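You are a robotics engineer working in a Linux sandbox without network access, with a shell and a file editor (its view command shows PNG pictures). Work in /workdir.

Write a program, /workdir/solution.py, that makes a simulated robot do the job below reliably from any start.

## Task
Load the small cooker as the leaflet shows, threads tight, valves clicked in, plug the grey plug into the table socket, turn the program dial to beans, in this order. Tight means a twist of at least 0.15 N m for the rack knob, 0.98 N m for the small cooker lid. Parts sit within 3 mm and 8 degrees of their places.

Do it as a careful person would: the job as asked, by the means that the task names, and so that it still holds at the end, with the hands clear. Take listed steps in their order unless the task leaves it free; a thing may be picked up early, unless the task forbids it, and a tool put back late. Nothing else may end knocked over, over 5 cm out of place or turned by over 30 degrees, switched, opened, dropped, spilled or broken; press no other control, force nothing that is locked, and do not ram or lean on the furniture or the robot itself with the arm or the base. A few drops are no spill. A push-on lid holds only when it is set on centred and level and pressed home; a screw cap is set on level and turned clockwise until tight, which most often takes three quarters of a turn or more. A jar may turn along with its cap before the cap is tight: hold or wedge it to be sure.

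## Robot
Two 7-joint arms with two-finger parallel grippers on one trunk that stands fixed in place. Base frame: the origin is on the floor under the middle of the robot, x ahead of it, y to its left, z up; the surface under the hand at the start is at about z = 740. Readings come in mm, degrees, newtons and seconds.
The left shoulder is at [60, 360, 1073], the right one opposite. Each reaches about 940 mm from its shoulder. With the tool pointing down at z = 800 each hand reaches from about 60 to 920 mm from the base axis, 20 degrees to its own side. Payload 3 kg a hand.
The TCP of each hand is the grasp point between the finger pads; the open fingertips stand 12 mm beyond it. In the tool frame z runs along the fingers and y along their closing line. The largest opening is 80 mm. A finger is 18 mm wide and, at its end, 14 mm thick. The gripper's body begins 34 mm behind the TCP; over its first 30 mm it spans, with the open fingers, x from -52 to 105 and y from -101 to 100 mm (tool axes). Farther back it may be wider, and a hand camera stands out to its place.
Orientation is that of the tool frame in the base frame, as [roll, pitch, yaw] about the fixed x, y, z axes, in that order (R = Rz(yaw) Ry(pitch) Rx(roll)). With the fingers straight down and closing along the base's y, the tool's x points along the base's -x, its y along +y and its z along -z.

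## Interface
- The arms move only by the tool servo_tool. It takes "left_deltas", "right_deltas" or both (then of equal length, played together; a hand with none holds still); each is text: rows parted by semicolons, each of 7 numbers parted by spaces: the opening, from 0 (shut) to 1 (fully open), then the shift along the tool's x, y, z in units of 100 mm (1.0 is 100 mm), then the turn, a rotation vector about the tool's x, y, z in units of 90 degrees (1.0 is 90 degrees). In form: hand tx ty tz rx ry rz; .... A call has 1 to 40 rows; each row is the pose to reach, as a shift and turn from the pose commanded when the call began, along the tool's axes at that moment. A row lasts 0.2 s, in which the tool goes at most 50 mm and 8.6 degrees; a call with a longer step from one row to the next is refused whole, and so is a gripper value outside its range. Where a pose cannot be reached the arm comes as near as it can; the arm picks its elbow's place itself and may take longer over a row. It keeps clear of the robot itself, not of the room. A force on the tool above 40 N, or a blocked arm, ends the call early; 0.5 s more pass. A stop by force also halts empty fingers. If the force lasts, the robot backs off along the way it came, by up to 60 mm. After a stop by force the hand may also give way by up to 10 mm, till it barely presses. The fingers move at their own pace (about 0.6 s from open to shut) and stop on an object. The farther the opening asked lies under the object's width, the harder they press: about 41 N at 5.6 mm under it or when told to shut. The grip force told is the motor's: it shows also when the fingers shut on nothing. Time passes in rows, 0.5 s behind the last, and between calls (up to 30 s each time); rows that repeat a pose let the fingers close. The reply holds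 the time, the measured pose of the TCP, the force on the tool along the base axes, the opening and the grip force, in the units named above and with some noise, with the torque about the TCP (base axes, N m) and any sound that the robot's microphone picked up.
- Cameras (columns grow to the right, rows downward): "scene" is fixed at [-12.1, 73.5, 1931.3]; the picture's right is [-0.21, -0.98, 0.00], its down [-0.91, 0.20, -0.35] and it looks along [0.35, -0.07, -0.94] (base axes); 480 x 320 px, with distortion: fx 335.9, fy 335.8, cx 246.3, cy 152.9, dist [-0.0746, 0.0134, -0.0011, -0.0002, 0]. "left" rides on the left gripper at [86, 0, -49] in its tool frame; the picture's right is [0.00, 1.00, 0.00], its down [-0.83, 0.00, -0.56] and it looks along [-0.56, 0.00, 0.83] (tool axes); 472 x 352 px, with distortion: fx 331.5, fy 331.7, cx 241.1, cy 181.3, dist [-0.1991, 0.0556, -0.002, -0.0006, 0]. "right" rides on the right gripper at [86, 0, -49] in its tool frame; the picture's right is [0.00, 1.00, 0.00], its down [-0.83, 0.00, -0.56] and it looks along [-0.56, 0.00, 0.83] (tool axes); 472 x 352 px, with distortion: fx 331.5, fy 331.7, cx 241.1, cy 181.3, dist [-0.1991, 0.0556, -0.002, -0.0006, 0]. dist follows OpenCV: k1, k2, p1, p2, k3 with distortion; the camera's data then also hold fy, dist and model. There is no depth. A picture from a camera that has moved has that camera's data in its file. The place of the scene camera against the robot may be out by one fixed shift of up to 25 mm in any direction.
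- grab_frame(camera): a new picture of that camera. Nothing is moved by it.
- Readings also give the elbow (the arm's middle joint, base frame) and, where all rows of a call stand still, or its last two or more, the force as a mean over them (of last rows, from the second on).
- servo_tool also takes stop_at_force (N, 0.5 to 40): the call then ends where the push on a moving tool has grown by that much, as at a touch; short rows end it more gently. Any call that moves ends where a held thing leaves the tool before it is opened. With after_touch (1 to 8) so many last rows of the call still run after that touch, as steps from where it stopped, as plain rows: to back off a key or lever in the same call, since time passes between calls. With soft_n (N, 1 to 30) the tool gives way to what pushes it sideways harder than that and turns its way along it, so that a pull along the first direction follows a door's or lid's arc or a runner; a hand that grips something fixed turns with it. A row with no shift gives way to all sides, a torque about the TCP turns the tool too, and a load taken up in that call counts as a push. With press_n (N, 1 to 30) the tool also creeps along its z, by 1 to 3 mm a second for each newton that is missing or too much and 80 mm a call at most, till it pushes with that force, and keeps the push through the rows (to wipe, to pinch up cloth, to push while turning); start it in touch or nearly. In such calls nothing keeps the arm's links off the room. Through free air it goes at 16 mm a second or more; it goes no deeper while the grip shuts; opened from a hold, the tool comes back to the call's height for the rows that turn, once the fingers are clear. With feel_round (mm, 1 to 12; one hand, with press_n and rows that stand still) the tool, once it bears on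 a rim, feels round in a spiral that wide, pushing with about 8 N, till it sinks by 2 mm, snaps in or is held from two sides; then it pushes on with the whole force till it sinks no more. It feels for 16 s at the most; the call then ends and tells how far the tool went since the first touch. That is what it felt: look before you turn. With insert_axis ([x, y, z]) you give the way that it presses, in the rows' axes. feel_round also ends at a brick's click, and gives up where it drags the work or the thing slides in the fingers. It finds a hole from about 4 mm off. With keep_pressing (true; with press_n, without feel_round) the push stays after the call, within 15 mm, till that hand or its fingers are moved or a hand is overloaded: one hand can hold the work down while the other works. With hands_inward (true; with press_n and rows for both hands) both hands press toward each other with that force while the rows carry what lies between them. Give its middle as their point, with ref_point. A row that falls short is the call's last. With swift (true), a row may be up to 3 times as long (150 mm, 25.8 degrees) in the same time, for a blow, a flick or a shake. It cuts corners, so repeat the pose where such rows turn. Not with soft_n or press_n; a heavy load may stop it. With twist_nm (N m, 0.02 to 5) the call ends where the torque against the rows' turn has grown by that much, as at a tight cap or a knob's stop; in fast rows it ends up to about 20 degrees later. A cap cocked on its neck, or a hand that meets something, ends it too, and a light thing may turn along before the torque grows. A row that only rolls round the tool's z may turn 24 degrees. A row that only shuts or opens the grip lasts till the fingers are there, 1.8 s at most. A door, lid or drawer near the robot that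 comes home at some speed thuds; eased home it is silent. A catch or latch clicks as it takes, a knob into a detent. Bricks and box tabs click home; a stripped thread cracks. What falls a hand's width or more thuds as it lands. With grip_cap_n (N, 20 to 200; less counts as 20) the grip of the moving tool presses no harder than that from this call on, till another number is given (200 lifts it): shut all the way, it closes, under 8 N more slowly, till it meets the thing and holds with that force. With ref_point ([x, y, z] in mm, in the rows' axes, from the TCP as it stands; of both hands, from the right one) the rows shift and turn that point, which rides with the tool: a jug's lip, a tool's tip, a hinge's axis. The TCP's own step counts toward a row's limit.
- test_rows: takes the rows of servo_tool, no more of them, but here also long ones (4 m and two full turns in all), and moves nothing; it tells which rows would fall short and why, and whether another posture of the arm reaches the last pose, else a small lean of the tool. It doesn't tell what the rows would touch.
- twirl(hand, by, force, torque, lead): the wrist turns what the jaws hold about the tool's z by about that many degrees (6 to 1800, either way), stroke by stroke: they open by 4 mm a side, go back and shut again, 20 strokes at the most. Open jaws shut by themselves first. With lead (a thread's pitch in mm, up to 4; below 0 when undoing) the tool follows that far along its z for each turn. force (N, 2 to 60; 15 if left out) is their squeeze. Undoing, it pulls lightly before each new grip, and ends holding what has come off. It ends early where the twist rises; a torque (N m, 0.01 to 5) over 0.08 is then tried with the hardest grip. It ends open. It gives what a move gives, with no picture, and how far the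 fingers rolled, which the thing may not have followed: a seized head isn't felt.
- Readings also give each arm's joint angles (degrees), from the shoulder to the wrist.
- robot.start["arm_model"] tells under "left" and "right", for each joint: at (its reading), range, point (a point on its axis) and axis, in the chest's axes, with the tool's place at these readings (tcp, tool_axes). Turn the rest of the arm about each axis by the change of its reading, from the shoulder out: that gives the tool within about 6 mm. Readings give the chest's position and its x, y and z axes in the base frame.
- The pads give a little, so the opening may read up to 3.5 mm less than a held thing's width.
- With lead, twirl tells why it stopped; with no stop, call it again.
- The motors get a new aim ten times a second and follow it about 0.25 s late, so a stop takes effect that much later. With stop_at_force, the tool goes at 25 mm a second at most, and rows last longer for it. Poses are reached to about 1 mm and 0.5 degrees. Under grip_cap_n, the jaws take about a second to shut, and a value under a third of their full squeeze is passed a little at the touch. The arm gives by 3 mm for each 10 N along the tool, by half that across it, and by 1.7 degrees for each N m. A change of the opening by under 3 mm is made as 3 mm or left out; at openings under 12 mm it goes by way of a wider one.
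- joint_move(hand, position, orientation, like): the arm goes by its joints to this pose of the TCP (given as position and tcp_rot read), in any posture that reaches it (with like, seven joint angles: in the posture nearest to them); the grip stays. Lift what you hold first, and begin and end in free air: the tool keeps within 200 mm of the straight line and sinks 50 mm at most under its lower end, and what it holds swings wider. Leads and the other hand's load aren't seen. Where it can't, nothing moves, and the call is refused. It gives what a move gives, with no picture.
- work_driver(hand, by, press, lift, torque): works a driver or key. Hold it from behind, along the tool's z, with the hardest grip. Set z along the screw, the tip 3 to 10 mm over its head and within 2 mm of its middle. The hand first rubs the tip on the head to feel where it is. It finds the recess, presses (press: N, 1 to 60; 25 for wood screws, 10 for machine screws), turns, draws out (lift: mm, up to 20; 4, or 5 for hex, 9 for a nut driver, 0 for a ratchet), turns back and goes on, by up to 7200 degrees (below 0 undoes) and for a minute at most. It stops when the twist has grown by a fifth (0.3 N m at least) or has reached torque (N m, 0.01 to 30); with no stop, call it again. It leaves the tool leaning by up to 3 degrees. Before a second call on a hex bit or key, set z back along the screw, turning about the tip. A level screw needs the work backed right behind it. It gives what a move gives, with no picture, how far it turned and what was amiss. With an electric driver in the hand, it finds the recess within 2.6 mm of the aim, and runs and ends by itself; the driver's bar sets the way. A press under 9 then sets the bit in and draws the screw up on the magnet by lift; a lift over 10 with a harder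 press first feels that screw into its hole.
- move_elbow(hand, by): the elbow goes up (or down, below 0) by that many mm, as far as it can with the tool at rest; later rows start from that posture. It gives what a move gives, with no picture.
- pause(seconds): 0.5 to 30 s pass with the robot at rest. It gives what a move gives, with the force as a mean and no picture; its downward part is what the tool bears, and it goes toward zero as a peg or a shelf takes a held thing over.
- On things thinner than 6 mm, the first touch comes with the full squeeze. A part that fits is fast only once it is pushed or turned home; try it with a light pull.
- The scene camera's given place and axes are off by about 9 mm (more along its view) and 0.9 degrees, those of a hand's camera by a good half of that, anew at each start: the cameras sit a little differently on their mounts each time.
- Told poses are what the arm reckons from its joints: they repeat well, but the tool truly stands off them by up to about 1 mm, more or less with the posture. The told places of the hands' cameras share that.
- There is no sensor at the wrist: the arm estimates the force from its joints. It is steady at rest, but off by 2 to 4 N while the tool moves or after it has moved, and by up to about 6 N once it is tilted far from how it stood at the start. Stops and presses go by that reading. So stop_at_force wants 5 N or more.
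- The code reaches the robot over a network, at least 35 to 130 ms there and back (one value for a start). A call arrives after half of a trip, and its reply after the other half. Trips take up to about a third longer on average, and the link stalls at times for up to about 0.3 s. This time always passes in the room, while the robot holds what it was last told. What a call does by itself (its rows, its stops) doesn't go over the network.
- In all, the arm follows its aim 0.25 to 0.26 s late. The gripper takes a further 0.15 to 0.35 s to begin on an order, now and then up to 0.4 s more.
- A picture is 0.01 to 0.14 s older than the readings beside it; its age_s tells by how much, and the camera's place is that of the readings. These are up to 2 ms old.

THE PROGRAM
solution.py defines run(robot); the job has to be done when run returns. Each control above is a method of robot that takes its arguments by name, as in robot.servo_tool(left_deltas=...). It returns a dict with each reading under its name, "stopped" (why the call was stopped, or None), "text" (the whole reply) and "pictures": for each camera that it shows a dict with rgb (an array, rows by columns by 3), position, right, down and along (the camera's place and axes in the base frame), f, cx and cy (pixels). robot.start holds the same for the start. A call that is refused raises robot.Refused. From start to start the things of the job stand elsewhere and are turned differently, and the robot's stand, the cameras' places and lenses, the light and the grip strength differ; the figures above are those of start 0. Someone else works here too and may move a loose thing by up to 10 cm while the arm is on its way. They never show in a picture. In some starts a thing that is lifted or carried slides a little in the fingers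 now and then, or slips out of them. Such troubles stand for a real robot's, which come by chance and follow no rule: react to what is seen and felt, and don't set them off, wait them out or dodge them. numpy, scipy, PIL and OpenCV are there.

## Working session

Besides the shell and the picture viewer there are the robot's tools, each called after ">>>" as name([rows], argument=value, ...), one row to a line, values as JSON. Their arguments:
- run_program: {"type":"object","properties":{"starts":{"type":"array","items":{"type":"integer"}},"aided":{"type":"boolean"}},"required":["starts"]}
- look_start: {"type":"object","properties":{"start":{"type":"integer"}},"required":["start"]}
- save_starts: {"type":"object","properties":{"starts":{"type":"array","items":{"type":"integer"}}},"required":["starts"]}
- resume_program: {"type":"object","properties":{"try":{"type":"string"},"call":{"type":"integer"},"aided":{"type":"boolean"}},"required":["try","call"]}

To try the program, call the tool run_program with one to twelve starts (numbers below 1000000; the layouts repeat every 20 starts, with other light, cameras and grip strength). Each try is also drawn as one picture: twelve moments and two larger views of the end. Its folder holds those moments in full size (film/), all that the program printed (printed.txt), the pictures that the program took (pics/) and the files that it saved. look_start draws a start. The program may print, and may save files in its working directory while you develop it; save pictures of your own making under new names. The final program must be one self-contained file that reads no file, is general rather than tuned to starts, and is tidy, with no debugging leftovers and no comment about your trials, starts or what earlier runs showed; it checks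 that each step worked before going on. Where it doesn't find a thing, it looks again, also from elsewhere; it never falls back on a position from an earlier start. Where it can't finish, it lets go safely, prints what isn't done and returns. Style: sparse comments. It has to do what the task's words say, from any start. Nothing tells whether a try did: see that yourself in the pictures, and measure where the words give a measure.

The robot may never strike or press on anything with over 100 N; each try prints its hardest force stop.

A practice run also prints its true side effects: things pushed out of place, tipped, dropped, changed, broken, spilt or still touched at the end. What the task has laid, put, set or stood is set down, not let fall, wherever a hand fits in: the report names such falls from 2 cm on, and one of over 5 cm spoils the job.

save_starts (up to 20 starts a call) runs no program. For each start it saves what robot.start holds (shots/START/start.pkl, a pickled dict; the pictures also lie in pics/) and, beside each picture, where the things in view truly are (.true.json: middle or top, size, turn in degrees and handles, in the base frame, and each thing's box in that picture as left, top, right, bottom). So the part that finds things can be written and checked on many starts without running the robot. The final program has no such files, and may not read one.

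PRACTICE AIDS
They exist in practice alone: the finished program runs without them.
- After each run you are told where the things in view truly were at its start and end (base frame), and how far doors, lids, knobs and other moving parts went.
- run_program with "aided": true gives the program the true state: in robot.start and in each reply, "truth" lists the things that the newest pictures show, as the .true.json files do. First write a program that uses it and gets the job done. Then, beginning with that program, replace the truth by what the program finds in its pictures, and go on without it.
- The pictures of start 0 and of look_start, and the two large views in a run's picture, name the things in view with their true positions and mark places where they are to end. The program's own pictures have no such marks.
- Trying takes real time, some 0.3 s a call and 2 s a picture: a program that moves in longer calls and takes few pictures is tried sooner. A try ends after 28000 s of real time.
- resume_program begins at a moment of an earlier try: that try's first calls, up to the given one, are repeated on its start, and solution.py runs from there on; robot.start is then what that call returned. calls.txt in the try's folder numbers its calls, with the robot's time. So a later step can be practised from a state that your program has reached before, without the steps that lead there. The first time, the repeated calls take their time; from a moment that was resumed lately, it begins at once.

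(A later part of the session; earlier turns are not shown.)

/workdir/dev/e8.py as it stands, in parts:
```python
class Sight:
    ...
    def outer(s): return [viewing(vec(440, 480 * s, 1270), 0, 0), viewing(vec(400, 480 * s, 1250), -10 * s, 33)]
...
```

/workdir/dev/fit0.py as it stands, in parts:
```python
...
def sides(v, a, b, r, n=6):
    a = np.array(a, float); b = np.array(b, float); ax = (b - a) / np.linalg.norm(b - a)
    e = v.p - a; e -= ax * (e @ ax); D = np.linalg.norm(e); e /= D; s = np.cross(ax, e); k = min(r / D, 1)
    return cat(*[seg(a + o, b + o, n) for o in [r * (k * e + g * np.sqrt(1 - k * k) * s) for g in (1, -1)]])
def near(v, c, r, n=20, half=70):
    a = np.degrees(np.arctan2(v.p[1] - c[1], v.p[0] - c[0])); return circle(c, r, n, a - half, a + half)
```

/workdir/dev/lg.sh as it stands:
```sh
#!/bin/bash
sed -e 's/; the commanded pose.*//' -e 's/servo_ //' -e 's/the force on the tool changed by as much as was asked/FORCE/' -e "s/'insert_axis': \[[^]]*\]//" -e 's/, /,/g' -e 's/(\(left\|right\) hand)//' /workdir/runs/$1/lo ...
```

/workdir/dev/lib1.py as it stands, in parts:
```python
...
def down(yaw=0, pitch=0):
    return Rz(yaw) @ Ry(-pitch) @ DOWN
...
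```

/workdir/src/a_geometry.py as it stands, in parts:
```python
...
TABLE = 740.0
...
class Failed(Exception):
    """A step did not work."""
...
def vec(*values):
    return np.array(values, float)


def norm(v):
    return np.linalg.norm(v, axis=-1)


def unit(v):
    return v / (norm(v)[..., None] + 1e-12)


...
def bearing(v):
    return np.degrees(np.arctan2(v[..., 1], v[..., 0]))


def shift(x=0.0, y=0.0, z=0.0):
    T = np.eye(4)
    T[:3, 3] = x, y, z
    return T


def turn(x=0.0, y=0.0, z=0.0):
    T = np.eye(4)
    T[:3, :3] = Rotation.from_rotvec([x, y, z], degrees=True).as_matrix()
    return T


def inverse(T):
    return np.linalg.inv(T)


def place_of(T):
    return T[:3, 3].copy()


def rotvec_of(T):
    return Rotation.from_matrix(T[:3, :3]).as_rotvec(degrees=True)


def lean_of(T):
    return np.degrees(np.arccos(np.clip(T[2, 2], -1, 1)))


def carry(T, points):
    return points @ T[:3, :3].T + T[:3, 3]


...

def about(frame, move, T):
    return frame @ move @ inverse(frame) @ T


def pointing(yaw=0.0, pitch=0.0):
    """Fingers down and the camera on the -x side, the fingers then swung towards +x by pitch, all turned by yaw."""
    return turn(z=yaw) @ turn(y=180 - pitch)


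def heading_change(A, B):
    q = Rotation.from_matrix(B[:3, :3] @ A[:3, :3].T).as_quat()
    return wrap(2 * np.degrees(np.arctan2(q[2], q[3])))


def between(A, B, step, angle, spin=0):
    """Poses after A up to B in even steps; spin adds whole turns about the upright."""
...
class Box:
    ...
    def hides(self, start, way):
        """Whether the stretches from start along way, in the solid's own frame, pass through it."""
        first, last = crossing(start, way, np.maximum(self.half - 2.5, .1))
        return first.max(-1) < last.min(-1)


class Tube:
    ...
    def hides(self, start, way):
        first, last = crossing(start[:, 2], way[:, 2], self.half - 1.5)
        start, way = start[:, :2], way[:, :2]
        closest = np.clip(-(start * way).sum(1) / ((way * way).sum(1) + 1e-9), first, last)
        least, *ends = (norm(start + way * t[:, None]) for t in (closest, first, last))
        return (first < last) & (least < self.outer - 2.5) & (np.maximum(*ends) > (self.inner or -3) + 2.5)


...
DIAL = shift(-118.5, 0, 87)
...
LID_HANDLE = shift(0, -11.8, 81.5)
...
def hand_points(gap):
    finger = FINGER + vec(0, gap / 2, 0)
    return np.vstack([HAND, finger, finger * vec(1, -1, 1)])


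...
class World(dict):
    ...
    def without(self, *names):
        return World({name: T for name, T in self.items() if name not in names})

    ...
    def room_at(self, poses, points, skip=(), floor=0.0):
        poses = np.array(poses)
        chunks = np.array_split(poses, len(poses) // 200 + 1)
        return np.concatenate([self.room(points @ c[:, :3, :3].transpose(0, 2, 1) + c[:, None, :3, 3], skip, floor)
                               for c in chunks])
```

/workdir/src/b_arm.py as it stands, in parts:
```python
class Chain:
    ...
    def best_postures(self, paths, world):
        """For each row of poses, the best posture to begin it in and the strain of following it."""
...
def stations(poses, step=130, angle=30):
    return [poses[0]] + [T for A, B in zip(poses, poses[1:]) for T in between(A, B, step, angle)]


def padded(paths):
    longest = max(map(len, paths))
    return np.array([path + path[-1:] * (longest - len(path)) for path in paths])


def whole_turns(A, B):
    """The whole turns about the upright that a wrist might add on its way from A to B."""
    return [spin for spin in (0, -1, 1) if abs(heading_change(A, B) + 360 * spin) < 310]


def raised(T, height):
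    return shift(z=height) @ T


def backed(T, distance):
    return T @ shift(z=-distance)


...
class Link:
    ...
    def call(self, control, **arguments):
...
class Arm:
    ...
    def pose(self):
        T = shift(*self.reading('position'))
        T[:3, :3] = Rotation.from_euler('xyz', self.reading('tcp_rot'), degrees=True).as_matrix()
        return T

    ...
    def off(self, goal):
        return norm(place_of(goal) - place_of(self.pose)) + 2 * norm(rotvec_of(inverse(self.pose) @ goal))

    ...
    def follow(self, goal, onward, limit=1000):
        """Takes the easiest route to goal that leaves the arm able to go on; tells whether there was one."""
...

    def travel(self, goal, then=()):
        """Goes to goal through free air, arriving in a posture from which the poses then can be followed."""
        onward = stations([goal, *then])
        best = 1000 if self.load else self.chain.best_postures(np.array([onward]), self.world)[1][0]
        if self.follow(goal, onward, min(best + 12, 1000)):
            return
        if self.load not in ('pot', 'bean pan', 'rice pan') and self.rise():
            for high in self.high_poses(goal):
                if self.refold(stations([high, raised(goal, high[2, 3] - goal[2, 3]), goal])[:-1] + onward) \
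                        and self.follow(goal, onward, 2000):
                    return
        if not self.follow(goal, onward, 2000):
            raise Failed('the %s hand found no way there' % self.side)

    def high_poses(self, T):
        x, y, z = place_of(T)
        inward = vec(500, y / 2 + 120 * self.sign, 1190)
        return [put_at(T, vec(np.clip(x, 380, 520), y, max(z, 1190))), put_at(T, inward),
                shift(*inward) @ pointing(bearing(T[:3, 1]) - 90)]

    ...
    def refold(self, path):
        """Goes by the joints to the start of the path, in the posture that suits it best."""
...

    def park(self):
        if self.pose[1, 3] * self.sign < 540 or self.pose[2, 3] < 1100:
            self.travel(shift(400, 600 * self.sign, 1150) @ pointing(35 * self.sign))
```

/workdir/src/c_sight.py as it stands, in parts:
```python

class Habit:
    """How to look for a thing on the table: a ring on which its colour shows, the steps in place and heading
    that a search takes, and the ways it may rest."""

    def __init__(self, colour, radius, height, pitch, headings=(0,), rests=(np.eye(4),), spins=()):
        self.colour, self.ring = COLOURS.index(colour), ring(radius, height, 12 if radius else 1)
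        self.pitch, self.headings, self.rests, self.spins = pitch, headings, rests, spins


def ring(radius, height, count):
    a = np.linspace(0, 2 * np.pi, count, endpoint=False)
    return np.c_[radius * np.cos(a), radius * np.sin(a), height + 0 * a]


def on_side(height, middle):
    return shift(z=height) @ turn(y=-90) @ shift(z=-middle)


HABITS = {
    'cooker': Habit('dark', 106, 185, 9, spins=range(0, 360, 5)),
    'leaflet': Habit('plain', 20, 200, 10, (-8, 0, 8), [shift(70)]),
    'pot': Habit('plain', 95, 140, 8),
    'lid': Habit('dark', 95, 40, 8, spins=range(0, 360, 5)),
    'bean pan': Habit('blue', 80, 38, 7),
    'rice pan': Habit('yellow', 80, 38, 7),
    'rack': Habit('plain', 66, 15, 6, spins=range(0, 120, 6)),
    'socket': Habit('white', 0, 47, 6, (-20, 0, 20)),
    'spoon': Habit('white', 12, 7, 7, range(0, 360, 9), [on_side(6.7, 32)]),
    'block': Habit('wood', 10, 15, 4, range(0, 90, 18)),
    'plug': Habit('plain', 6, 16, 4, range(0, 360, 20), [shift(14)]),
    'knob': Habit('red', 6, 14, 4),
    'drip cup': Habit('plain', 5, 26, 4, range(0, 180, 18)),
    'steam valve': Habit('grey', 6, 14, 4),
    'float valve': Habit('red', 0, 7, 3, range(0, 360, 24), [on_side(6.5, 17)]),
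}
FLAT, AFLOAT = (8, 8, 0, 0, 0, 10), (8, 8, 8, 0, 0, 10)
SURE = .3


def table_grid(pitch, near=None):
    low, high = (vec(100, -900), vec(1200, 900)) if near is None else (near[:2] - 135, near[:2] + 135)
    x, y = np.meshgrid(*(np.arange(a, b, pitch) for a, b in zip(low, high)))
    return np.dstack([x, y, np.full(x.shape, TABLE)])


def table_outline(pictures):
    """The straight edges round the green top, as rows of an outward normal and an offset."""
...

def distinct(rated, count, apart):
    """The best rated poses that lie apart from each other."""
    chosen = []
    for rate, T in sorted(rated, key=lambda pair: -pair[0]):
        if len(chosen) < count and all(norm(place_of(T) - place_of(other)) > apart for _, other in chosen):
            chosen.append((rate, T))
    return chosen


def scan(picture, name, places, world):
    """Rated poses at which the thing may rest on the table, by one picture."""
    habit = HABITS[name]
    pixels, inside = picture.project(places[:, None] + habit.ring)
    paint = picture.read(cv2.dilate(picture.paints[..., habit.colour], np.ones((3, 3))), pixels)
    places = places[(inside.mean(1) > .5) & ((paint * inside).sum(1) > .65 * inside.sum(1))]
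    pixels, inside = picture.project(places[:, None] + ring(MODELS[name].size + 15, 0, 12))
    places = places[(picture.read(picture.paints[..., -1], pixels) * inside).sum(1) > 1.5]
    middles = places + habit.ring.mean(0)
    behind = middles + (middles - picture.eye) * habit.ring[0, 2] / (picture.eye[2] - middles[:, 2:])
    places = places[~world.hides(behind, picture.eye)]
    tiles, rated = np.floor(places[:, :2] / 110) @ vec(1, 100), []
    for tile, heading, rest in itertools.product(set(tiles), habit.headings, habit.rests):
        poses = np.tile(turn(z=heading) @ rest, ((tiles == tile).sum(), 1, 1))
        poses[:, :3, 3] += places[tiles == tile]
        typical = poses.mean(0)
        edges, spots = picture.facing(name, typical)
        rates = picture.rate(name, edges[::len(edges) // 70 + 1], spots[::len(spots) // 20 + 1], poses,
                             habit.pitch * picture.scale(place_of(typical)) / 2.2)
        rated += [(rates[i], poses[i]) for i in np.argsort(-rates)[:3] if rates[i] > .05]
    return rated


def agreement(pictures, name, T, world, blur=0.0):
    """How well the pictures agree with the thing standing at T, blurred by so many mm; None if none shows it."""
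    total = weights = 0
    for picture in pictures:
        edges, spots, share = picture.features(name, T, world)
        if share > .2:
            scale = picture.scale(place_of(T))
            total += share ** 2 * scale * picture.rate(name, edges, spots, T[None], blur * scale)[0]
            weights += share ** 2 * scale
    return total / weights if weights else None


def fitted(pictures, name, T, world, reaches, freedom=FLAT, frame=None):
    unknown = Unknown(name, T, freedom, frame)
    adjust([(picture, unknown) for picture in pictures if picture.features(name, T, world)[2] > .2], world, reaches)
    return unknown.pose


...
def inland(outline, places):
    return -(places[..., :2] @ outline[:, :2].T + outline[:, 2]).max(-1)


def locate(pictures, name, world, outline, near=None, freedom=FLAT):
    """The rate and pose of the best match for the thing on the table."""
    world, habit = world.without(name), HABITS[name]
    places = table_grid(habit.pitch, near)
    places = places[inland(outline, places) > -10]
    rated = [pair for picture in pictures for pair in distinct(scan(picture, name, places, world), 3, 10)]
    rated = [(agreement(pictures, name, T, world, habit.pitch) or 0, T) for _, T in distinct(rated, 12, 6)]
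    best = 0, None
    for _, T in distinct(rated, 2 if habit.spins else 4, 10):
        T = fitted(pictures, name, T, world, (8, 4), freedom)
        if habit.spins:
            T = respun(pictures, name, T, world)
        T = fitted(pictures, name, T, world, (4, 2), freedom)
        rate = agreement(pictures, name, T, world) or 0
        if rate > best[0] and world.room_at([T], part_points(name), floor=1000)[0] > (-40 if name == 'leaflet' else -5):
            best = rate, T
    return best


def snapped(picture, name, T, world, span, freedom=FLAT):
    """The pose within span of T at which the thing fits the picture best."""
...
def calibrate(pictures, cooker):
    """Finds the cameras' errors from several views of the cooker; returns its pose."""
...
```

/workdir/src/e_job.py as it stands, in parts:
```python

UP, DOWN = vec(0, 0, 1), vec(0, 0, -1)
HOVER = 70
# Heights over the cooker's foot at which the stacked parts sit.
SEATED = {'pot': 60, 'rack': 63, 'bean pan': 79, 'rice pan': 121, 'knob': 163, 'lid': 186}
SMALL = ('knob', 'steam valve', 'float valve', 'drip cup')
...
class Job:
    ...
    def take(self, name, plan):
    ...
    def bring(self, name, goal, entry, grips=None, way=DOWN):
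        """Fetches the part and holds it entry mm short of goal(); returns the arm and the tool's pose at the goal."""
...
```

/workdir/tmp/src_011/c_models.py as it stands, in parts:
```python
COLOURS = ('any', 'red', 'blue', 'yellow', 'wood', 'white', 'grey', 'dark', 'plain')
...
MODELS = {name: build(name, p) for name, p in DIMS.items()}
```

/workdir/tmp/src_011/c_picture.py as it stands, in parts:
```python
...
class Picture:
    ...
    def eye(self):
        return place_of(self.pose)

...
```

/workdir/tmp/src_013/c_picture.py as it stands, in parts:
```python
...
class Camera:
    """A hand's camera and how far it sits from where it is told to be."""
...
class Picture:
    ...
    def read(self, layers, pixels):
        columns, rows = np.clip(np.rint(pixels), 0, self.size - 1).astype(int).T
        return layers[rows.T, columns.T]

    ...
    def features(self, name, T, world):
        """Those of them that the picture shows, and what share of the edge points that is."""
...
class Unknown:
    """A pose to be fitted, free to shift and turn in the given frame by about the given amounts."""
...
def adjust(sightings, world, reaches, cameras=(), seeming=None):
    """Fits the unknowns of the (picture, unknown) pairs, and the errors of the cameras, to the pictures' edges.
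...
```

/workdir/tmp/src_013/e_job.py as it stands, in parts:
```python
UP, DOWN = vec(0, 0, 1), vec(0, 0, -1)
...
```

```bash
cd /workdir && for s in 0 2 5 6; do dev/lg.sh 011_start$s 200 | grep -E "PLAN pot|expected foot" | head -3; done; cat > src/d_plan.py <<'E'


class Grip:
    """A way to hold a part: the tool's pose in the part's frame, the opening before it and the width held."""

    def __init__(self, tool, opening, width, cost=0.0):
        self.tool, self.opening, self.width, self.cost = tool, opening, width, cost


def upright(height, opening, width, pitches=(0,), yaws=(0,)):
    return [Grip(shift(z=height + max(0, abs(pitch) - 35) * .3) @ pointing(yaw, pitch), opening, width, abs(pitch) / 10)
            for yaw in yaws for pitch in pitches]


def lying(length, opening, width):
    """Grips on a part that lies with its x up, leaning so that they also serve once it stands."""
    return [Grip(shift(9.3, 0, length) @ pointing(yaw, pitch), opening, width, cost)
            for yaw, pitch, cost in [(180, 55, 0), (180, 65, 2), (0, -62, 0), (0, -70, 2)]]


def from_above(length, opening, width, yaws, cost=0.0):
    """Grips on a part that lies with its x up and is to stay so."""
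    return [Grip(shift(-7, 0, length) @ turn(y=90) @ turn(z=yaw) @ shift(-4 * np.sign(pitch), 0, 14.5 + abs(pitch) / 18)
                 @ pointing(0, pitch), opening, width, cost + abs(pitch) / 15) for yaw in yaws for pitch in (0, 25, -20, -35)]


LEANS = (0, 15, -15, 28, -30, -45, -55)
GRIPS = {
    'pot': [Grip(shift(0, 92, 127) @ pointing(yaw), 40, 3) for yaw in (0, 180)],
    'rack': upright(105, 50, 10.6, yaws=range(0, 120, 20)),
    'bean pan': upright(45.5, 55, 24.6),
    'rice pan': upright(45.5, 55, 24.6),
    'knob': upright(17, 50, 28.5),
    'lid': [Grip(LID_HANDLE @ shift(z=3) @ pointing(yaw), 55, 17.6) for yaw in (0, 180)],
    'steam valve': upright(18, 48, 25.5, LEANS),
    'float valve': lying(22, 32, 12.5),
    'drip cup': upright(40, 58, 39, (0, 20, -20, 30, -30, 40, -40), (90, -90)),
    'spoon': lying(105, 36, 17),
    'plug': [Grip(shift(-16, 0, 18) @ pointing(yaw, pitch), 48, 26, cost)
             for yaw, pitch, cost in [(180, -35, 0), (0, 25, 3)]],
}
# Grips that only have to move a part across the table.
LOOSE_GRIPS = {
    'rack': upright(103, 50, 10.6, (0, 25, -25), range(0, 120, 30)),
    'bean pan': upright(45.5, 55, 24.6, (0, 15, -15, -28)),
    'rice pan': upright(45.5, 55, 24.6, (0, 15, -15, -28)),
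    'knob': upright(17, 50, 28.5, LEANS),
    'lid': [Grip(LID_HANDLE @ shift(z=3) @ pointing(yaw, pitch), 55, 17.6, abs(pitch) / 10)
            for yaw in (0, 180) for pitch in (0, 20, -20)],
    'steam valve': GRIPS['steam valve'],
    'float valve': from_above(17, 32, 12.5, (0, 180)) + from_above(12, 42, 22.5, (90, -90), 6),
    'drip cup': upright(34, 58, 39, (0, 25, -25, -45), (90, -90)) + upright(34, 42, 23, (0, 25, -25, -45), (0, 180)),
    'spoon': from_above(92, 36, 17, (0, 180)),
}
ROUND = [turn(z=a) for a in range(0, 360, 15)]
SYMMETRY = {'lid': [turn()], 'plug': [turn()], 'drip cup': [turn(), turn(z=180)], 'spoon': [turn(), turn(z=180)],
            'rack': [turn(), turn(z=120), turn(z=240)]}


def spins(name, T):
    """The poses in which the part looks as it does in T; one that lies keeps its x up."""
    return [T @ S for S in SYMMETRY.get(name, ROUND)] if lean_of(T) < 45 else [T]


def aligned(name, T, like):
    """T turned about the part's own axis, as far as the part's symmetry allows, to be nearest to like."""
    if name in SYMMETRY or lean_of(T) > 45:
        return min(spins(name, T), key=lambda other: norm(rotvec_of(inverse(like) @ other)))
    return T @ turn(z=bearing((inverse(T) @ like)[:3, 0]))


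def hover_of(name):
    return 120 if MODELS[name].size > 60 else 70


class Errand:
    """Where a part may go and how it may be held, with the lift and the twist that the hand needs there."""

    def __init__(self, name, goals, grips, lift=50, twist=0):
        self.name, self.goals, self.grips, self.lift, self.twist = name, goals, grips, lift, twist


class Plan:
    """The arm and grip for an errand, with the tool's poses where it takes and leaves the part."""

    def __init__(self, cost, arm, grip, take, leave):
        self.cost, self.arm, self.grip, self.take, self.leave = cost, arm, grip, take, leave
        self.path = None

    def paths(self, errand):
        height = max(self.take[2, 3] + 70, self.leave[2, 3] + errand.lift)
        lifted, over = (raised(T, height - T[2, 3]) for T in (self.take, self.leave))
        first = stations([backed(self.take, hover_of(errand.name)), self.take, lifted])
        last = stations([over, self.leave, self.leave @ turn(z=errand.twist)])[1:]
        return [first + between(lifted, over, 130, 30, spin) + last for spin in whole_turns(lifted, over)]


def tool_costs(world, arm, name, poses, gap, way):
    """What it costs to bring the tool to each of the poses from way(pose)."""
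    points = hand_points(gap)
    room = np.minimum(world.room_at(poses, points, [name], floor=15),
                      world.room_at([way(T, 30) for T in poses], points, [name]))
    across = np.maximum(0, [-arm.sign * T[1, 3] for T in poses])
    cost = (np.maximum(0, 14 - room) / 5) ** 2 + 1000 * (room < 1) + across / 40
    free = np.flatnonzero(cost < 1000)
    if len(free):
        cost[free] += arm.chain.best_postures(np.array([[way(poses[i], 70), poses[i]] for i in free]), world)[1]
    return cost


def make_plan(world, arms, errand, shunned=()):
    """The cheapest way to run the errand, or None; it keeps away from the grips of plans that went wrong."""
    name, plans = errand.name, []
    for arm, grip in itertools.product(arms, errand.grips):
        takes, leaves = ([T @ grip.tool for T in poses] for poses in (spins(name, world[name]), errand.goals))
        cost = tool_costs(world, arm, name, takes, grip.opening, backed)
        cost += [25 * sum(bad.arm is arm and apart(bad.take, T) < 45 for bad in shunned) for T in takes]
        if cost.min() < 1000:
            cost = cost[:, None] + tool_costs(world, arm, name, leaves, grip.width + 10, raised) + grip.cost
            cost += np.array([[abs(heading_change(A, B)) for B in leaves] for A in takes]) / 90
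            for i, j in zip(*np.unravel_index(np.argsort(cost, None)[:4], cost.shape)):
                plans.append(Plan(cost[i, j], arm, grip, takes[i], leaves[j]))
    plans = sorted((plan for plan in plans if plan.cost < 1000), key=lambda plan: plan.cost)
    rated = []
    for arm in arms:
        options = [(plan, path) for plan in [own for own in plans if own.arm is arm][:10] for path in plan.paths(errand)]
        if options:
            strains = arm.chain.best_postures(padded([path for _, path in options]), world)[1]
            rated += [(plan.cost + strain + len(path) / 8, plan, path) for (plan, path), strain in zip(options, strains)]
    cost, plan, path = min(rated, key=lambda option: option[0], default=(1000, None, None))
    if cost < 1000:
        plan.cost, plan.path = cost, path
        return plan


def free_spots(world, outline, name):
    """Poses for the part on open stretches of the table that are easy to reach, the best first."""
    cooker, size = place_of(world['cooker']), MODELS[name].size
    places = table_grid(30).reshape(-1, 3)
    off_cord = (places[:, 0] < cooker[0] - size) | (places[:, 1] > cooker[1] + 200)
    places = places[(inland(outline, places) > size + 30) & off_cord]
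    room = world.room(places[:, None] + np.outer((10, 60, 120, 180), UP), [name], floor=1000, far=250) - size
    reach = np.hypot(places[:, 0] - 60, np.abs(places[:, 1]) - 360)
    merit = np.minimum(room, 110) - norm(places - place_of(world[name])) / 12 - np.abs(reach - 480) / 4 \
        - np.maximum(0, np.abs(places[:, 1]) - 400) / 3
    spots = distinct([(m, shift(*place)) for m, place, r in zip(merit, places, room) if r > 25], 6, 80)
    rest = {'float valve': on_side(6.5, 12), 'spoon': on_side(6.7, 85)}.get(name, np.eye(4))
    yaws = {'float valve': (0, 90, -90, 180), 'spoon': (0, -45, 45), 'drip cup': (0, 90), 'lid': (-54, 36, 126, -144)}
    return [spot @ turn(z=yaw) @ rest for _, spot in spots for yaw in yaws.get(name, (0,))]


def way_out(world, arm):
    """Rows that lift the load, first sliding it aside if something hangs over it."""
    start, points = arm.pose, arm.points()
    ways = [[start, raised(start, 60)], [start, backed(start, 60)]]
    for distance, heading in itertools.product((10, 20, 35), range(0, 360, 30)):
        aside = shift(*carry(turn(z=heading), vec(distance, 0, 2))) @ start
        ways.append([aside, raised(aside, 60)])
    begun = min(2, world.room_at([start], points, floor=1000)[0] - 2.5)

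    def worth(way):
        slide, rise = (world.room_at(between(A, B, 8, 8), points, floor=1000).min() for A, B in zip([start] + way, way))
        return min(rise, 9) - norm(place_of(way[0]) - place_of(start)) / 8 - 100 * (slide < begun)

    first, second = ways[0] if worth(ways[0]) >= 9 else max(ways, key=worth)
    return between(start, first, 8, 8) + [first] + between(first, second, 15, 8) + [second]
E
python - <<'E'
p='/workdir/src/a_geometry.py'; s=open(p).read()
s=s.replace('''def norm(v):''','''UP, DOWN = vec(0, 0, 1), vec(0, 0, -1)


def norm(v):''')
s=s.replace('''def about(''','''def apart(A, B):
    """The distance between two poses, with 2 mm for each degree."""
    return norm(place_of(A) - place_of(B)) + 2 * norm(rotvec_of(inverse(A) @ B))


def about(''')
open(p,'w').write(s)
p='/workdir/src/b_arm.py'; s=open(p).read()
s=s.replace("""        return norm(place_of(goal) - place_of(self.pose)) + 2 * norm(rotvec_of(inverse(self.pose) @ goal))""","""        return apart(self.pose, goal)""")
open(p,'w').write(s)
p='/workdir/src/c_sight.py'; s=open(p).read()
s=s.replace("def distinct(rated, count, apart):","def distinct(rated, count, spacing):").replace("place_of(other)) > apart for","place_of(other)) > spacing for")
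open(p,'w').write(s)
E
grep -h "gap" runs/011_start*/log.txt | grep grip_cap_n | sed 's/.*grip_cap_n.: \([0-9]*\).* gap \([0-9.]*\).*/\2/' | sort -n | tr '\n' ' '
```

```text
PLAN pot left 6.8 [667.6 312.  867. ] [578.9  49.8 939. ] 0
   expected foot [578.4 296.5 800.3] true foot [580. 296. 797.]
   expected foot [489.1  26.8 961. ] true foot [491.  26. 958.]
PLAN pot left 6.7 [730.1 266.2 867. ] [636.    5.7 939. ] 0
   expected foot [680.9 190.1 799.4] true foot [678. 195. 797.]
   expected foot [590.9 -73.9 959.3] true foot [588. -70. 957.]
PLAN pot left 6.7 [772.7 338.6 867. ] [663.8  64.9 939. ] 0
   expected foot [734.8 259.5 800.9] true foot [732. 262. 797.]
   expected foot [639.6 -22.9 959.9] true foot [637. -20. 955.]
PLAN pot left 6.6 [691.9 269.8 867. ] [628.9  -0.2 939. ] 0
   expected foot [603.6 247.3 800.1] true foot [607. 243. 797.]
   expected foot [539.6 -23.7 959.6] true foot [543. -28. 956.]
0.0 0.0 2.8 2.8 3.6 3.6 3.8 3.8 4.0 4.2 10.6 10.7 10.8 10.8 10.9 11.0 11.0 11.2 11.8 11.9 12.0 12.0 12.0 12.0 12.1 12.1 12.2 12.3 12.4 12.5 12.5 17.1 17.1 17.1 17.2 17.2 17.2 17.3 17.3 17.4 17.4 17.4 17.4 17.5 17.6 17.6 17.6 22.8 23.0 23.0 23.0 23.0 23.6 23.8 24.6 24.6 24.6 24.8 24.9 24.9 25.1 25.1 25.2 25.2 25.6 25.6 25.6 25.6 25.6 25.7 25.7 25.8 25.9 25.9 26.0 26.1 26.1 26.2 26.4 26.4 26.4 26.4 26.4 26.4 26.5 26.5 28.1 28.4 28.8 28.8 28.8 29.1 29.1 29.3 29.3 35.8 35.8 35.9 36.0 36.0 36.0 36.0 36.0 36.0 36.0 36.0 36.0 36.0 36.1 39.6 39.6 39.7 39.7 39.7 39.7 39.7 39.8 39.9 
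```

```bash
cd /workdir && python - <<'E'
p='/workdir/src/d_plan.py'; s=open(p).read()
for a,b in [("pointing(yaw), 40, 3)","pointing(yaw), 40, 3.5)"),("50, 10.6","50, 11"),("55, 24.6","55, 25"),("50, 28.5","50, 29"),("55, 17.6","55, 17.5"),("48, 25.5","48, 26"),("32, 12.5","32, 12"),("58, 39,","58, 39.5,")]:
    s=s.replace(a,b)
open(p,'w').write(s)

p='/workdir/src/c_sight.py'; s=open(p).read()
a=s.index("class Habit:"); b=s.index("def table_grid(")
s=s[:a]+'''class Habit:
    """How to look for a thing on the table: the agreement that makes it sure, a ring on which its colour shows,
    the step of the search, the poses in which it may rest and the headings to try once its place is known."""

    def __init__(self, sure, colour, radius, height, pitch, rests=(np.eye(4),), spins=()):
        self.sure, self.colour, self.ring = sure, COLOURS.index(colour), ring(radius, height, 12 if radius else 1)
        self.pitch, self.rests, self.spins = pitch, rests, spins


def ring(radius, height, count):
    a = np.linspace(0, 2 * np.pi, count, endpoint=False)
    return np.c_[radius * np.cos(a), radius * np.sin(a), height + 0 * a]


def on_side(height, middle):
    return shift(z=height) @ turn(y=-90) @ shift(z=-middle)


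def headed(headings, rest=np.eye(4)):
    return [turn(z=heading) @ rest for heading in headings]


HABITS = {
    'cooker': Habit(.35, 'dark', 106, 185, 9, spins=range(0, 360, 5)),
    'leaflet': Habit(.45, 'plain', 20, 200, 10, headed((-8, 0, 8), shift(70))),
    'pot': Habit(.45, 'plain', 95, 140, 8),
    'lid': Habit(.42, 'dark', 95, 40, 8, spins=range(0, 360, 5)),
    'bean pan': Habit(.42, 'blue', 80, 38, 7),
    'rice pan': Habit(.42, 'yellow', 80, 38, 7),
    'rack': Habit(.42, 'plain', 66, 15, 6, spins=range(0, 120, 6)),
    'socket': Habit(.35, 'white', 0, 47, 6, headed((-20, 0, 20))),
    'spoon': Habit(.5, 'white', 12, 7, 7, headed(range(0, 360, 9), on_side(6.7, 32))),
    'block': Habit(.5, 'wood', 10, 15, 4, headed(range(0, 90, 18))),
    'plug': Habit(.37, 'plain', 6, 16, 4, headed(range(0, 360, 20), shift(14))),
    'knob': Habit(.45, 'red', 6, 14, 4),
    'drip cup': Habit(.5, 'plain', 5, 26, 4, headed(range(0, 180, 18))),
    'steam valve': Habit(.34, 'grey', 6, 14, 4),
    'float valve': Habit(.3, 'red', 0, 7, 3, headed(range(0, 360, 24), on_side(6.5, 17))),
}
# How far a fit may shift and turn a thing.
FLAT, AFLOAT, SETTLED = (8, 8, 0, 0, 0, 10), (8, 8, 8, 0, 0, 10), (1, 1, 0, 0, 0, 2)


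'''+s[b:]
s=s.replace("""    for tile, heading, rest in itertools.product(set(tiles), habit.headings, habit.rests):
        poses = np.tile(turn(z=heading) @ rest, ((tiles == tile).sum(), 1, 1))""","""    for tile, rest in itertools.product(set(tiles), habit.rests):
        poses = np.tile(rest, ((tiles == tile).sum(), 1, 1))""")
s=s.replace('''def agreement(pictures, name, T, world, blur=0.0):
    """How well the pictures agree with the thing standing at T, blurred by so many mm; None if none shows it."""''','''def agreement(pictures, name, T, world, blur=0.0):
    """How well the pictures agree with the thing standing at T, blurred by so many mm."""''')
s=s.replace("return total / weights if weights else None","return total / (weights or 1)")
s=s.replace(" or 0)",")").replace(" or 0, T)",", T)").replace("rate = agreement(pictures, name, T, world) or 0","rate = agreement(pictures, name, T, world)")
s=s.replace("if share > .2:","if share > GLIMPSE:").replace("world)[2] > .2]","world)[2] > GLIMPSE]")
s=s.replace("# How far a fit may","GLIMPSE = .12  # the least share of a thing's edges that a picture has to show\n# How far a fit may")
open(p,'w').write(s)
E
cat > src/c_watch.py <<'E'


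MOUNT = shift(86, 0, -49) @ turn(y=-34) @ turn(z=90)


def viewing(eye, yaw, slant):
    """The tool's pose that has the camera at eye, looking slant degrees ahead of straight down."""
    T = pointing(yaw, slant - 34)
    return shift(*(eye - place_of(T @ MOUNT))) @ T


def watching(target, distance, yaw, slant):
    return viewing(target - distance * pointing(yaw, slant)[:3, 2], yaw, slant)


def wide_views(s):
    return [viewing(vec(440, 130 * s, 1270), -40 * s, 5), viewing(vec(400, 130 * s, 1250), 10 * s, 30),
            viewing(vec(400, 460 * s, 1250), -10 * s, 33), viewing(vec(440, 460 * s, 1270), 0, 0)]


def middle_of(name, T):
    return carry(T, MODELS[name].middle)


class Sight:
    """Finds the things with the hands' cameras and keeps the world up to date."""

    def __init__(self, link, arms, world):
        self.link, self.arms, self.world = link, arms, world
        self.cameras = {arm: Camera() for arm in arms}
        self.outline = None

    def look(self, arm):
        shot = self.link.call('grab_frame', camera=arm.side)['pictures'][arm.side]
        return Picture(shot, self.cameras[arm], arm.pose, arm.gap)

    def tour(self, arm, poses):
        """Pictures from those of the poses that the hand gets to."""
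        arm.partner.park()
        arm.opening = 80
        return [self.look(arm) for T in poses if arm.travel(T)]

    def arm_for(self, place):
        return self.arms[int(place[1] < 0)]

    def inspect(self, target, distance, count=2, yaws=range(0, 360, 30), slants=(10, 35), arm=None):
        """Pictures of a place from different sides."""
        arm = arm or self.arm_for(target)
        poses = np.array([watching(target, distance, yaw, slant) for yaw in yaws for slant in slants])
        eyes = (poses @ MOUNT)[:, :3, 3]
        costs = arm.chain.best_postures(poses[:, None], self.world)[1] + [arm.off(T) / 60 for T in poses]
        costs += 1000 * (self.world.room_at(poses, hand_points(80)) < 20)
        costs += [40 * self.world.hides((target + unit(eye - target) * 40)[None], eye)[0] for eye in eyes]
        chosen = distinct([(-cost, T @ MOUNT) for cost, T in zip(costs, poses) if cost < 1000], count, distance / 2)
        return self.tour(arm, [T @ inverse(MOUNT) for _, T in chosen])

    def survey(self):
        """Looks over the table with both hands, works out the cameras' errors on the cooker and finds the things."""
        left, right = self.arms
        pictures = self.tour(left, wide_views(1)) + self.tour(right, wide_views(-1)[::-1])
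        cooker = locate(pictures, 'cooker', self.world, table_outline(pictures))[1]
        if cooker is None:
            raise Failed('the cooker was not found')
        self.world['cooker'], place = cooker, place_of(cooker)
        for arm in (right, left):
            pictures += self.tour(arm, [watching(place + vec(-90, 0, 100), 390, 25 * arm.sign, 33),
                                        watching(place + vec(-40, 0, 130), 380, -75 * arm.sign, 30)])
        self.place_cooker(calibrate(pictures, self.world.pop('cooker')))
        if agreement(pictures, 'cooker', self.world['cooker'], self.world) < HABITS['cooker'].sure:
            del self.world['cooker'], self.world['dial']
            raise Failed('the cooker was not found')
        self.outline = table_outline(pictures)
        found = ['cooker'] + [name for name in list(HABITS)[1:] if self.find(pictures, name)]
        unknowns = [Unknown(name, self.world[name], SETTLED) for name in found if name != 'leaflet']
        adjust([(picture, u) for picture in pictures for u in unknowns], self.world, (3, 2), list(self.cameras.values()))
        self.world.update({u.name: u.pose for u in unknowns})
        self.place_cooker(self.world['cooker'])

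    def place_cooker(self, T):
        self.world.update(cooker=T, dial=T @ DIAL)

    def find(self, pictures, name, near=None):
        rate, T = locate(pictures, name, self.world, self.outline, near)
        if rate > HABITS[name].sure:
            self.world[name] = T
        return rate > HABITS[name].sure

    def refit(self, pictures, name, T, freedom=FLAT):
        """Corrects the pose of a thing that should be at T or close by; tells whether it is there."""
        sure = HABITS[name].sure
        settled = fitted(pictures, name, T, self.world, (5, 3, 2), np.minimum(freedom, (1.5, 1.5, 1.5, 0, 0, 3)))
        rated = [(agreement(pictures, name, settled, self.world) + .08, settled)]
        for picture in pictures:
            if picture.features(name, T, self.world)[2] > GLIMPSE:
                other = fitted(pictures, name, snapped(picture, name, T, self.world, 10, freedom), self.world, (3, 2), freedom)
                rated.append((agreement(pictures, name, other, self.world), other))
        rate, T = max(rated, key=lambda pair: pair[0])
        if rate > sure:
            self.world[name] = T
        return rate > sure

    def follow_up(self, pictures, name):
        """Finds a thing where it was last seen or, if it has been moved, nearby; forgets it otherwise."""
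        T = self.world[name]
        if not self.refit(pictures, name, T) and not self.find(pictures, name, middle_of(name, T)):
            del self.world[name]
        return name in self.world

    def review(self, place, names):
        """Looks at a place anew and follows up those of the things that should be near it."""
        pictures = self.inspect(vec(*place[:2], TABLE + 20), 400)
        for name in names:
            if name in self.world and norm(place_of(self.world[name]) - place) < 200:
                self.follow_up(pictures, name)
        for name in names:
            if name not in self.world:
                self.find(pictures, name, place)

    def search(self, name, near=None):
        """Looks for a thing round the place near, then all over the table and last behind the cooker."""
        cooker, pictures = place_of(self.world['cooker']), []
        rounds = [lambda: self.inspect(vec(*near[:2], TABLE + 20), 400)] if near is not None else []
        for arm in sorted(self.arms, key=lambda arm: near is not None and arm is not self.arm_for(near)):
            rounds.append(lambda arm=arm: self.tour(arm, wide_views(arm.sign)))
        for x, y in [(-160, 0), (-150, 250), (-150, -250), (110, 150), (110, -150)]:
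            rounds.append(lambda x=x, y=y: self.inspect(cooker + vec(x, y, 20), 380))
        for take_pictures in rounds:
            pictures = take_pictures()
            if self.find(pictures, name):
                return
        raise Failed('the %s was not found' % name)

    def dial_angle(self, picture):
        """The dial's angle from the upright, clockwise as one faces it."""
        pivot, world = self.world['cooker'] @ DIAL, self.world.without('dial')
        T = max((pivot @ turn(x=a) for a in range(-130, 101, 6)), key=lambda T: agreement([picture], 'dial', T, world, 1.5))
        T = fitted([picture], 'dial', T, world, (5, 3, 2), (.5, 1, 1, 6, 0, 0), pivot)
        if agreement([picture], 'dial', T, world) < .25:
            raise Failed('the dial could not be read')
        self.world['dial'] = T
        return rotvec_of(inverse(pivot) @ T)[0]
E
python - <<'E'
p='/workdir/src/b_arm.py'; s=open(p).read()
a=s.index("    def travel("); b=s.index("    def high_poses(")
s=s[:a]+'''    def travel(self, goal, then=()):
        """Goes to goal through free air, in a posture that can go on to the poses then; tells whether it could."""
        onward = stations([goal, *then])
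        best = 1000 if self.load else self.chain.best_postures(np.array([onward]), self.world)[1][0]
        if self.follow(goal, onward, min(best + 12, 1000)):
            return True
        if self.load not in ('pot', 'bean pan', 'rice pan') and self.rise():
            for high in self.high_poses(goal):
                if self.refold(stations([high, raised(goal, high[2, 3] - goal[2, 3]), goal])[:-1] + onward) \\
                        and self.follow(goal, onward):
                    return True
        return self.follow(goal, onward, 2000)

'''+s[b:]
a=s.index("    def park(")
s=s[:a]+'''    def bring(self, goal, then=()):
        if not self.travel(goal, then):
            raise Failed('the %s hand found no way there' % self.side)

    def park(self):
        if self.pose[1, 3] * self.sign < 540 or self.pose[2, 3] < 1100:
            self.bring(shift(400, 600 * self.sign, 1150) @ pointing(35 * self.sign))
'''
open(p,'w').write(s)
E
```

```text
(no output)
```

```bash
cd /workdir && for s in 6 2 4; do dev/lg.sh 011_start$s 330 | awk '/STEP plug/,/STEP dial/' | grep -v "_look" | tail -9 | cut -c1-290; done;  dev/lg.sh 011_start0 330 | awk '/STEP dial/,0' | cut -c1-200 | head -30
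```

```text
   expected foot [ 676.5 -443.8  774.8] true foot [ 677.5 -444.   775. ]
#187 t538 r  p[685.1,-443.7,793.5] r[-179.9,-35.4,0.0] F[-0.4,-3.2,-2.4] M[0.19,0.0,0.04] gap 26.4 q[157,-41,-164,126,6,-20,-200] 
#188 t540 r {'stop_at_force': 7} p[701.4,-443.7,792.7] r[-179.9,-35.4,0.0] F[2.1,-2.4,-2.6] M[0.21,-0.03,-0.05] gap 26.4 q[158,-42,-165,123,8,-19,-201] stopped in row 10 : FORCE
#189 t556 r {'press_n': 30,'feel_round': 3,} p[705.3,-443.1,793.7] r[-179.7,-33.8,-0.8] F[-13.5,-2.9,-2.9] M[0.23,0.06,-0.03] gap 26.4 q[160,-42,-165,121,14,-16,-205] the right tool went since the first touch: [2.2,0.4,1.0]
plug click False
#190 t558 r  p[705.2,-443.2,793.8] r[-179.8,-33.8,-0.7] F[-0.9,-2.0,-1.9] M[0.27,-0.04,-0.08] gap 44.4 q[160,-42,-165,121,14,-16,-205] 
#191 t559 r  p[672.6,-441.4,853.1] r[179.7,-33.8,-1.0] F[0.4,-2.0,-0.9] M[0.22,0.13,-0.18] gap 44.4 q[158,-30,-163,131,16,-14,-205] 
CONFIRM plug [-6.   0.   0.2]
STEP dial
   expected foot [ 726.2 -493.6  775.4] true foot [ 725.5 -494.   775. ]
#192 t522 r  p[735.3,-494.1,792.6] r[-179.8,-35.0,-0.1] F[1.6,0.3,-0.2] M[0.09,0.18,-0.04] gap 26.5 q[-138,-67,123,105,116,39,98] 
#193 t524 r {'stop_at_force': 7} p[743.6,-494.1,793.4] r[-179.8,-35.0,-0.1] F[2.9,0.3,-2.3] M[0.14,0.34,0.18] gap 26.5 q[-139,-67,123,103,115,39,100] stopped in row 6 : FORCE
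#194 t529 r {'press_n': 30,'feel_round': 3,} p[762.2,-493.5,793.4] r[179.8,-34.4,0.4] F[1.2,-0.2,-2.8] M[0.21,0.13,0.04] gap 26.5 q[-140,-69,123,99,112,39,104] the right tool went since the first touch: [11.7,-0.1,0.3] | heard: snap | stopped in row 5 : it sank and bears again,or is held f
plug click True
#195 t530 r  p[762.9,-492.9,792.4] r[179.8,-34.4,0.4] F[2.4,0.4,-1.4] M[0.07,0.08,0.0] gap 44.5 q[-140,-69,123,99,112,39,104] 
#196 t532 r  p[722.4,-493.3,850.7] r[179.8,-34.4,0.4] F[2.7,1.0,-2.3] M[0.23,0.29,-0.02] gap 44.5 q[-134,-60,118,111,109,41,101] 
CONFIRM plug [0.  0.  0.2]
STEP dial
   expected foot [ 676.7 -443.4  774.5] true foot [ 676.5 -444.1  774. ]
#220 t592 r  p[686.0,-444.0,793.3] r[180.0,-34.8,0.1] F[0.6,0.4,0.2] M[-0.06,0.21,-0.01] gap 26.4 q[119,-56,-132,112,-116,18,-107] 
#221 t594 r {'stop_at_force': 7} p[701.0,-443.7,793.6] r[-179.9,-34.8,0.2] F[1.2,0.5,0.7] M[0.08,0.15,0.03] gap 26.4 q[120,-57,-133,110,-114,18,-110] stopped in row 10 : FORCE
#222 t599 r {'press_n': 30,'feel_round': 3,} p[711.8,-444.0,794.6] r[-179.9,-33.2,-0.1] F[-1.4,-0.2,3.5] M[-0.09,0.06,-0.05] gap 26.4 q[121,-58,-133,108,-107,19,-116] the right tool went since the first touch: [10.6,-0.1,0.9] | heard: snap | stopped in row 5 : it sank and bears again,or is
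plug click True
#223 t601 r  p[712.4,-444.1,794.3] r[-179.9,-33.2,-0.1] F[-0.7,-1.6,3.3] M[-0.01,0.12,-0.04] gap 44.4 q[122,-58,-133,108,-107,19,-116] 
#224 t602 r  p[674.4,-443.5,852.9] r[-179.9,-33.2,-0.1] F[-0.8,0.6,1.7] M[-0.08,0.01,-0.24] gap 44.4 q[114,-47,-128,119,-102,18,-116] 
CONFIRM plug [0.  0.  0.2]
STEP dial
STEP dial
#299 t760 r  p[520.9,-394.6,1190.0] r[179.9,23.5,180.0] F[1.3,0.5,0.9] M[-0.09,0.23,-0.32] gap 55.4 q[-68,-51,47,135,50,67,-40] 
#300 t765 joint_ r  p[300.4,26.1,1190.1] r[179.8,-75.1,0.2] F[-0.7,0.7,0.0] M[0.19,0.15,-0.42] gap 55.4 q[64,-27,14,145,-77,68,-65] 
#301 t768 r  p[298.7,26.6,826.8] r[-179.9,-75.1,-0.1] F[-1.2,4.1,-1.5] M[0.05,-0.06,-0.64] gap 55.4 q[64,27,16,142,-99,80,-13] 
#302 t769 r  p[300.2,26.0,827.0] r[-179.9,-75.0,-0.1] F[-0.9,3.2,-2.0] M[0.16,-0.11,-0.49] gap 55.4 q[64,27,16,142,-100,80,-13] 
#303 t771 r  p[324.2,25.6,826.9] r[114.2,-56.6,61.8] F[-0.1,2.9,-1.9] M[0.21,0.03,-0.46] gap 55.4 q[64,30,14,137,-94,83,-45] 
#304 t773 r {'stop_at_force': 8} p[350.1,25.7,827.1] r[114.2,-56.7,61.7] F[-0.8,1.2,-1.9] M[0.05,0.02,-0.46] gap 55.4 q[62,30,12,136,-97,81,-46] 
#305 t775 r {'grip_cap_n': 20} p[349.9,26.6,826.4] r[114.3,-56.7,61.7] F[-0.9,2.2,-2.6] M[0.11,-0.05,-0.59] gap 35.8 q[62,30,12,136,-97,81,-46] 
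#306 t779 r  p[349.9,26.5,826.4] r[-106.3,-45.5,-68.1] F[1.5,4.8,-0.9] M[0.13,0.03,-0.34] gap 35.8 q[58,27,13,145,-119,80,33] 
#307 t781 r  p[349.5,25.5,827.2] r[-105.7,-45.8,-68.5] F[0.1,1.4,-0.8] M[0.15,0.14,-0.35] gap 55.0 q[58,27,13,145,-119,80,33] 
#308 t782 r  p[324.2,26.1,827.6] r[-106.3,-45.5,-68.1] F[-0.2,2.7,-0.8] M[0.24,0.03,-0.48] gap 55.0 q[60,27,16,146,-115,81,33] 
#309 t786 r  p[323.4,25.8,826.9] r[102.8,-40.1,70.5] F[0.5,1.9,-0.6] M[0.25,0.16,-0.41] gap 36.5 q[64,33,15,134,-91,88,-63] 
#310 t788 r {'stop_at_force': 8} p[350.9,26.2,827.3] r[102.9,-40.2,70.5] F[-0.3,1.9,-1.1] M[0.19,0.02,-0.39] gap 36.5 q[63,33,13,134,-94,86,-64] 
#311 t790 r {'grip_cap_n': 20} p[350.8,26.7,826.8] r[103.2,-40.1,70.3] F[0.4,4.7,-1.8] M[0.05,0.03,-0.4] gap 12.2 q[63,33,13,134,-94,86,-64] 
#312 t795 r  p[350.7,26.5,826.8] r[-105.8,-45.5,-68.5] F[0.6,5.9,-1.0] M[0.23,0.07,-0.6] gap 12.2 q[58,27,13,145,-119,80,33] 
#313 t797 r  p[350.7,26.5,826.8] r[-105.8,-45.4,-68.5] F[-2.4,1.5,-0.9] M[0.26,0.08,-0.55] gap 35.8 q[58,27,13,145,-119,80,33] 
#314 t798 r  p[323.4,24.6,827.5] r[-106.1,-46.2,-68.2] F[3.2,2.7,-1.4] M[0.17,-0.04,-0.49] gap 35.8 q[60,27,15,146,-115,82,32] 
#315 t802 r  p[323.9,26.1,826.5] r[103.0,-40.3,70.5] F[-0.5,2.2,-1.9] M[0.26,0.02,-0.35] gap 55.0 q[65,33,15,134,-91,88,-63] 
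#316 t804 r {'stop_at_force': 8} p[350.0,26.3,827.0] r[103.0,-40.3,69.9] F[-1.3,1.9,-1.9] M[0.15,0.03,-0.21] gap 55.0 q[63,33,13,133,-94,86,-64] 
#317 t806 r {'grip_cap_n': 20} p[350.0,26.5,826.9] r[103.0,-40.4,70.0] F[-0.1,4.4,-1.7] M[0.15,-0.04,-0.25] gap 35.8 q[63,33,13,133,-94,86,-64] 
#318 t810 r  p[349.9,26.1,826.9] r[-161.2,-74.0,-18.1] F[1.1,5.4,-1.3] M[-0.34,0.08,-0.22] gap 36.8 q[59,27,14,141,-108,77,-9] 
#319 t812 r  p[349.9,26.1,826.8] r[-161.1,-74.0,-18.2] F[-0.2,0.8,-1.3] M[0.24,0.03,-0.21] gap 54.7 q[59,27,14,141,-108,77,-9] 
#320 t813 r  p[324.3,25.1,827.6] r[-156.3,-73.8,-22.8] F[0.8,0.8,-1.9] M[0.2,0.05,-0.34] gap 54.7 q[60,26,16,143,-105,78,-7] 
#321 t814 r  p[290.2,26.5,826.9] r[-178.7,-74.6,-1.1] F[1.0,2.3,-1.3] M[0.17,0.0,-0.46] gap 54.7 q[63,27,18,143,-99,80,-13] 
    TRUTH 322_dial_look program dial [363.0,26.0,827.0] None None None 210.0
    TRUTH 322_dial_look small cooker [488.0,24.0,832.0] -90.0 0 [740.0,925.0] 
#323 t824 r  p[396.2,-599.7,1152.0] r[179.9,0.3,145.0] F[1.4,-0.4,0.3] M[0.1,0.14,-0.18] gap 54.7 q[2,-32,-31,133,-16,75,14] 
#324 t824 r  p[399.9,-600.6,1149.8] r[179.9,0.3,145.0] F[0.6,-1.3,0.8] M[0.12,0.04,-0.13] gap 54.7 q[2,-31,-31,133,-16,74,14] 
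```

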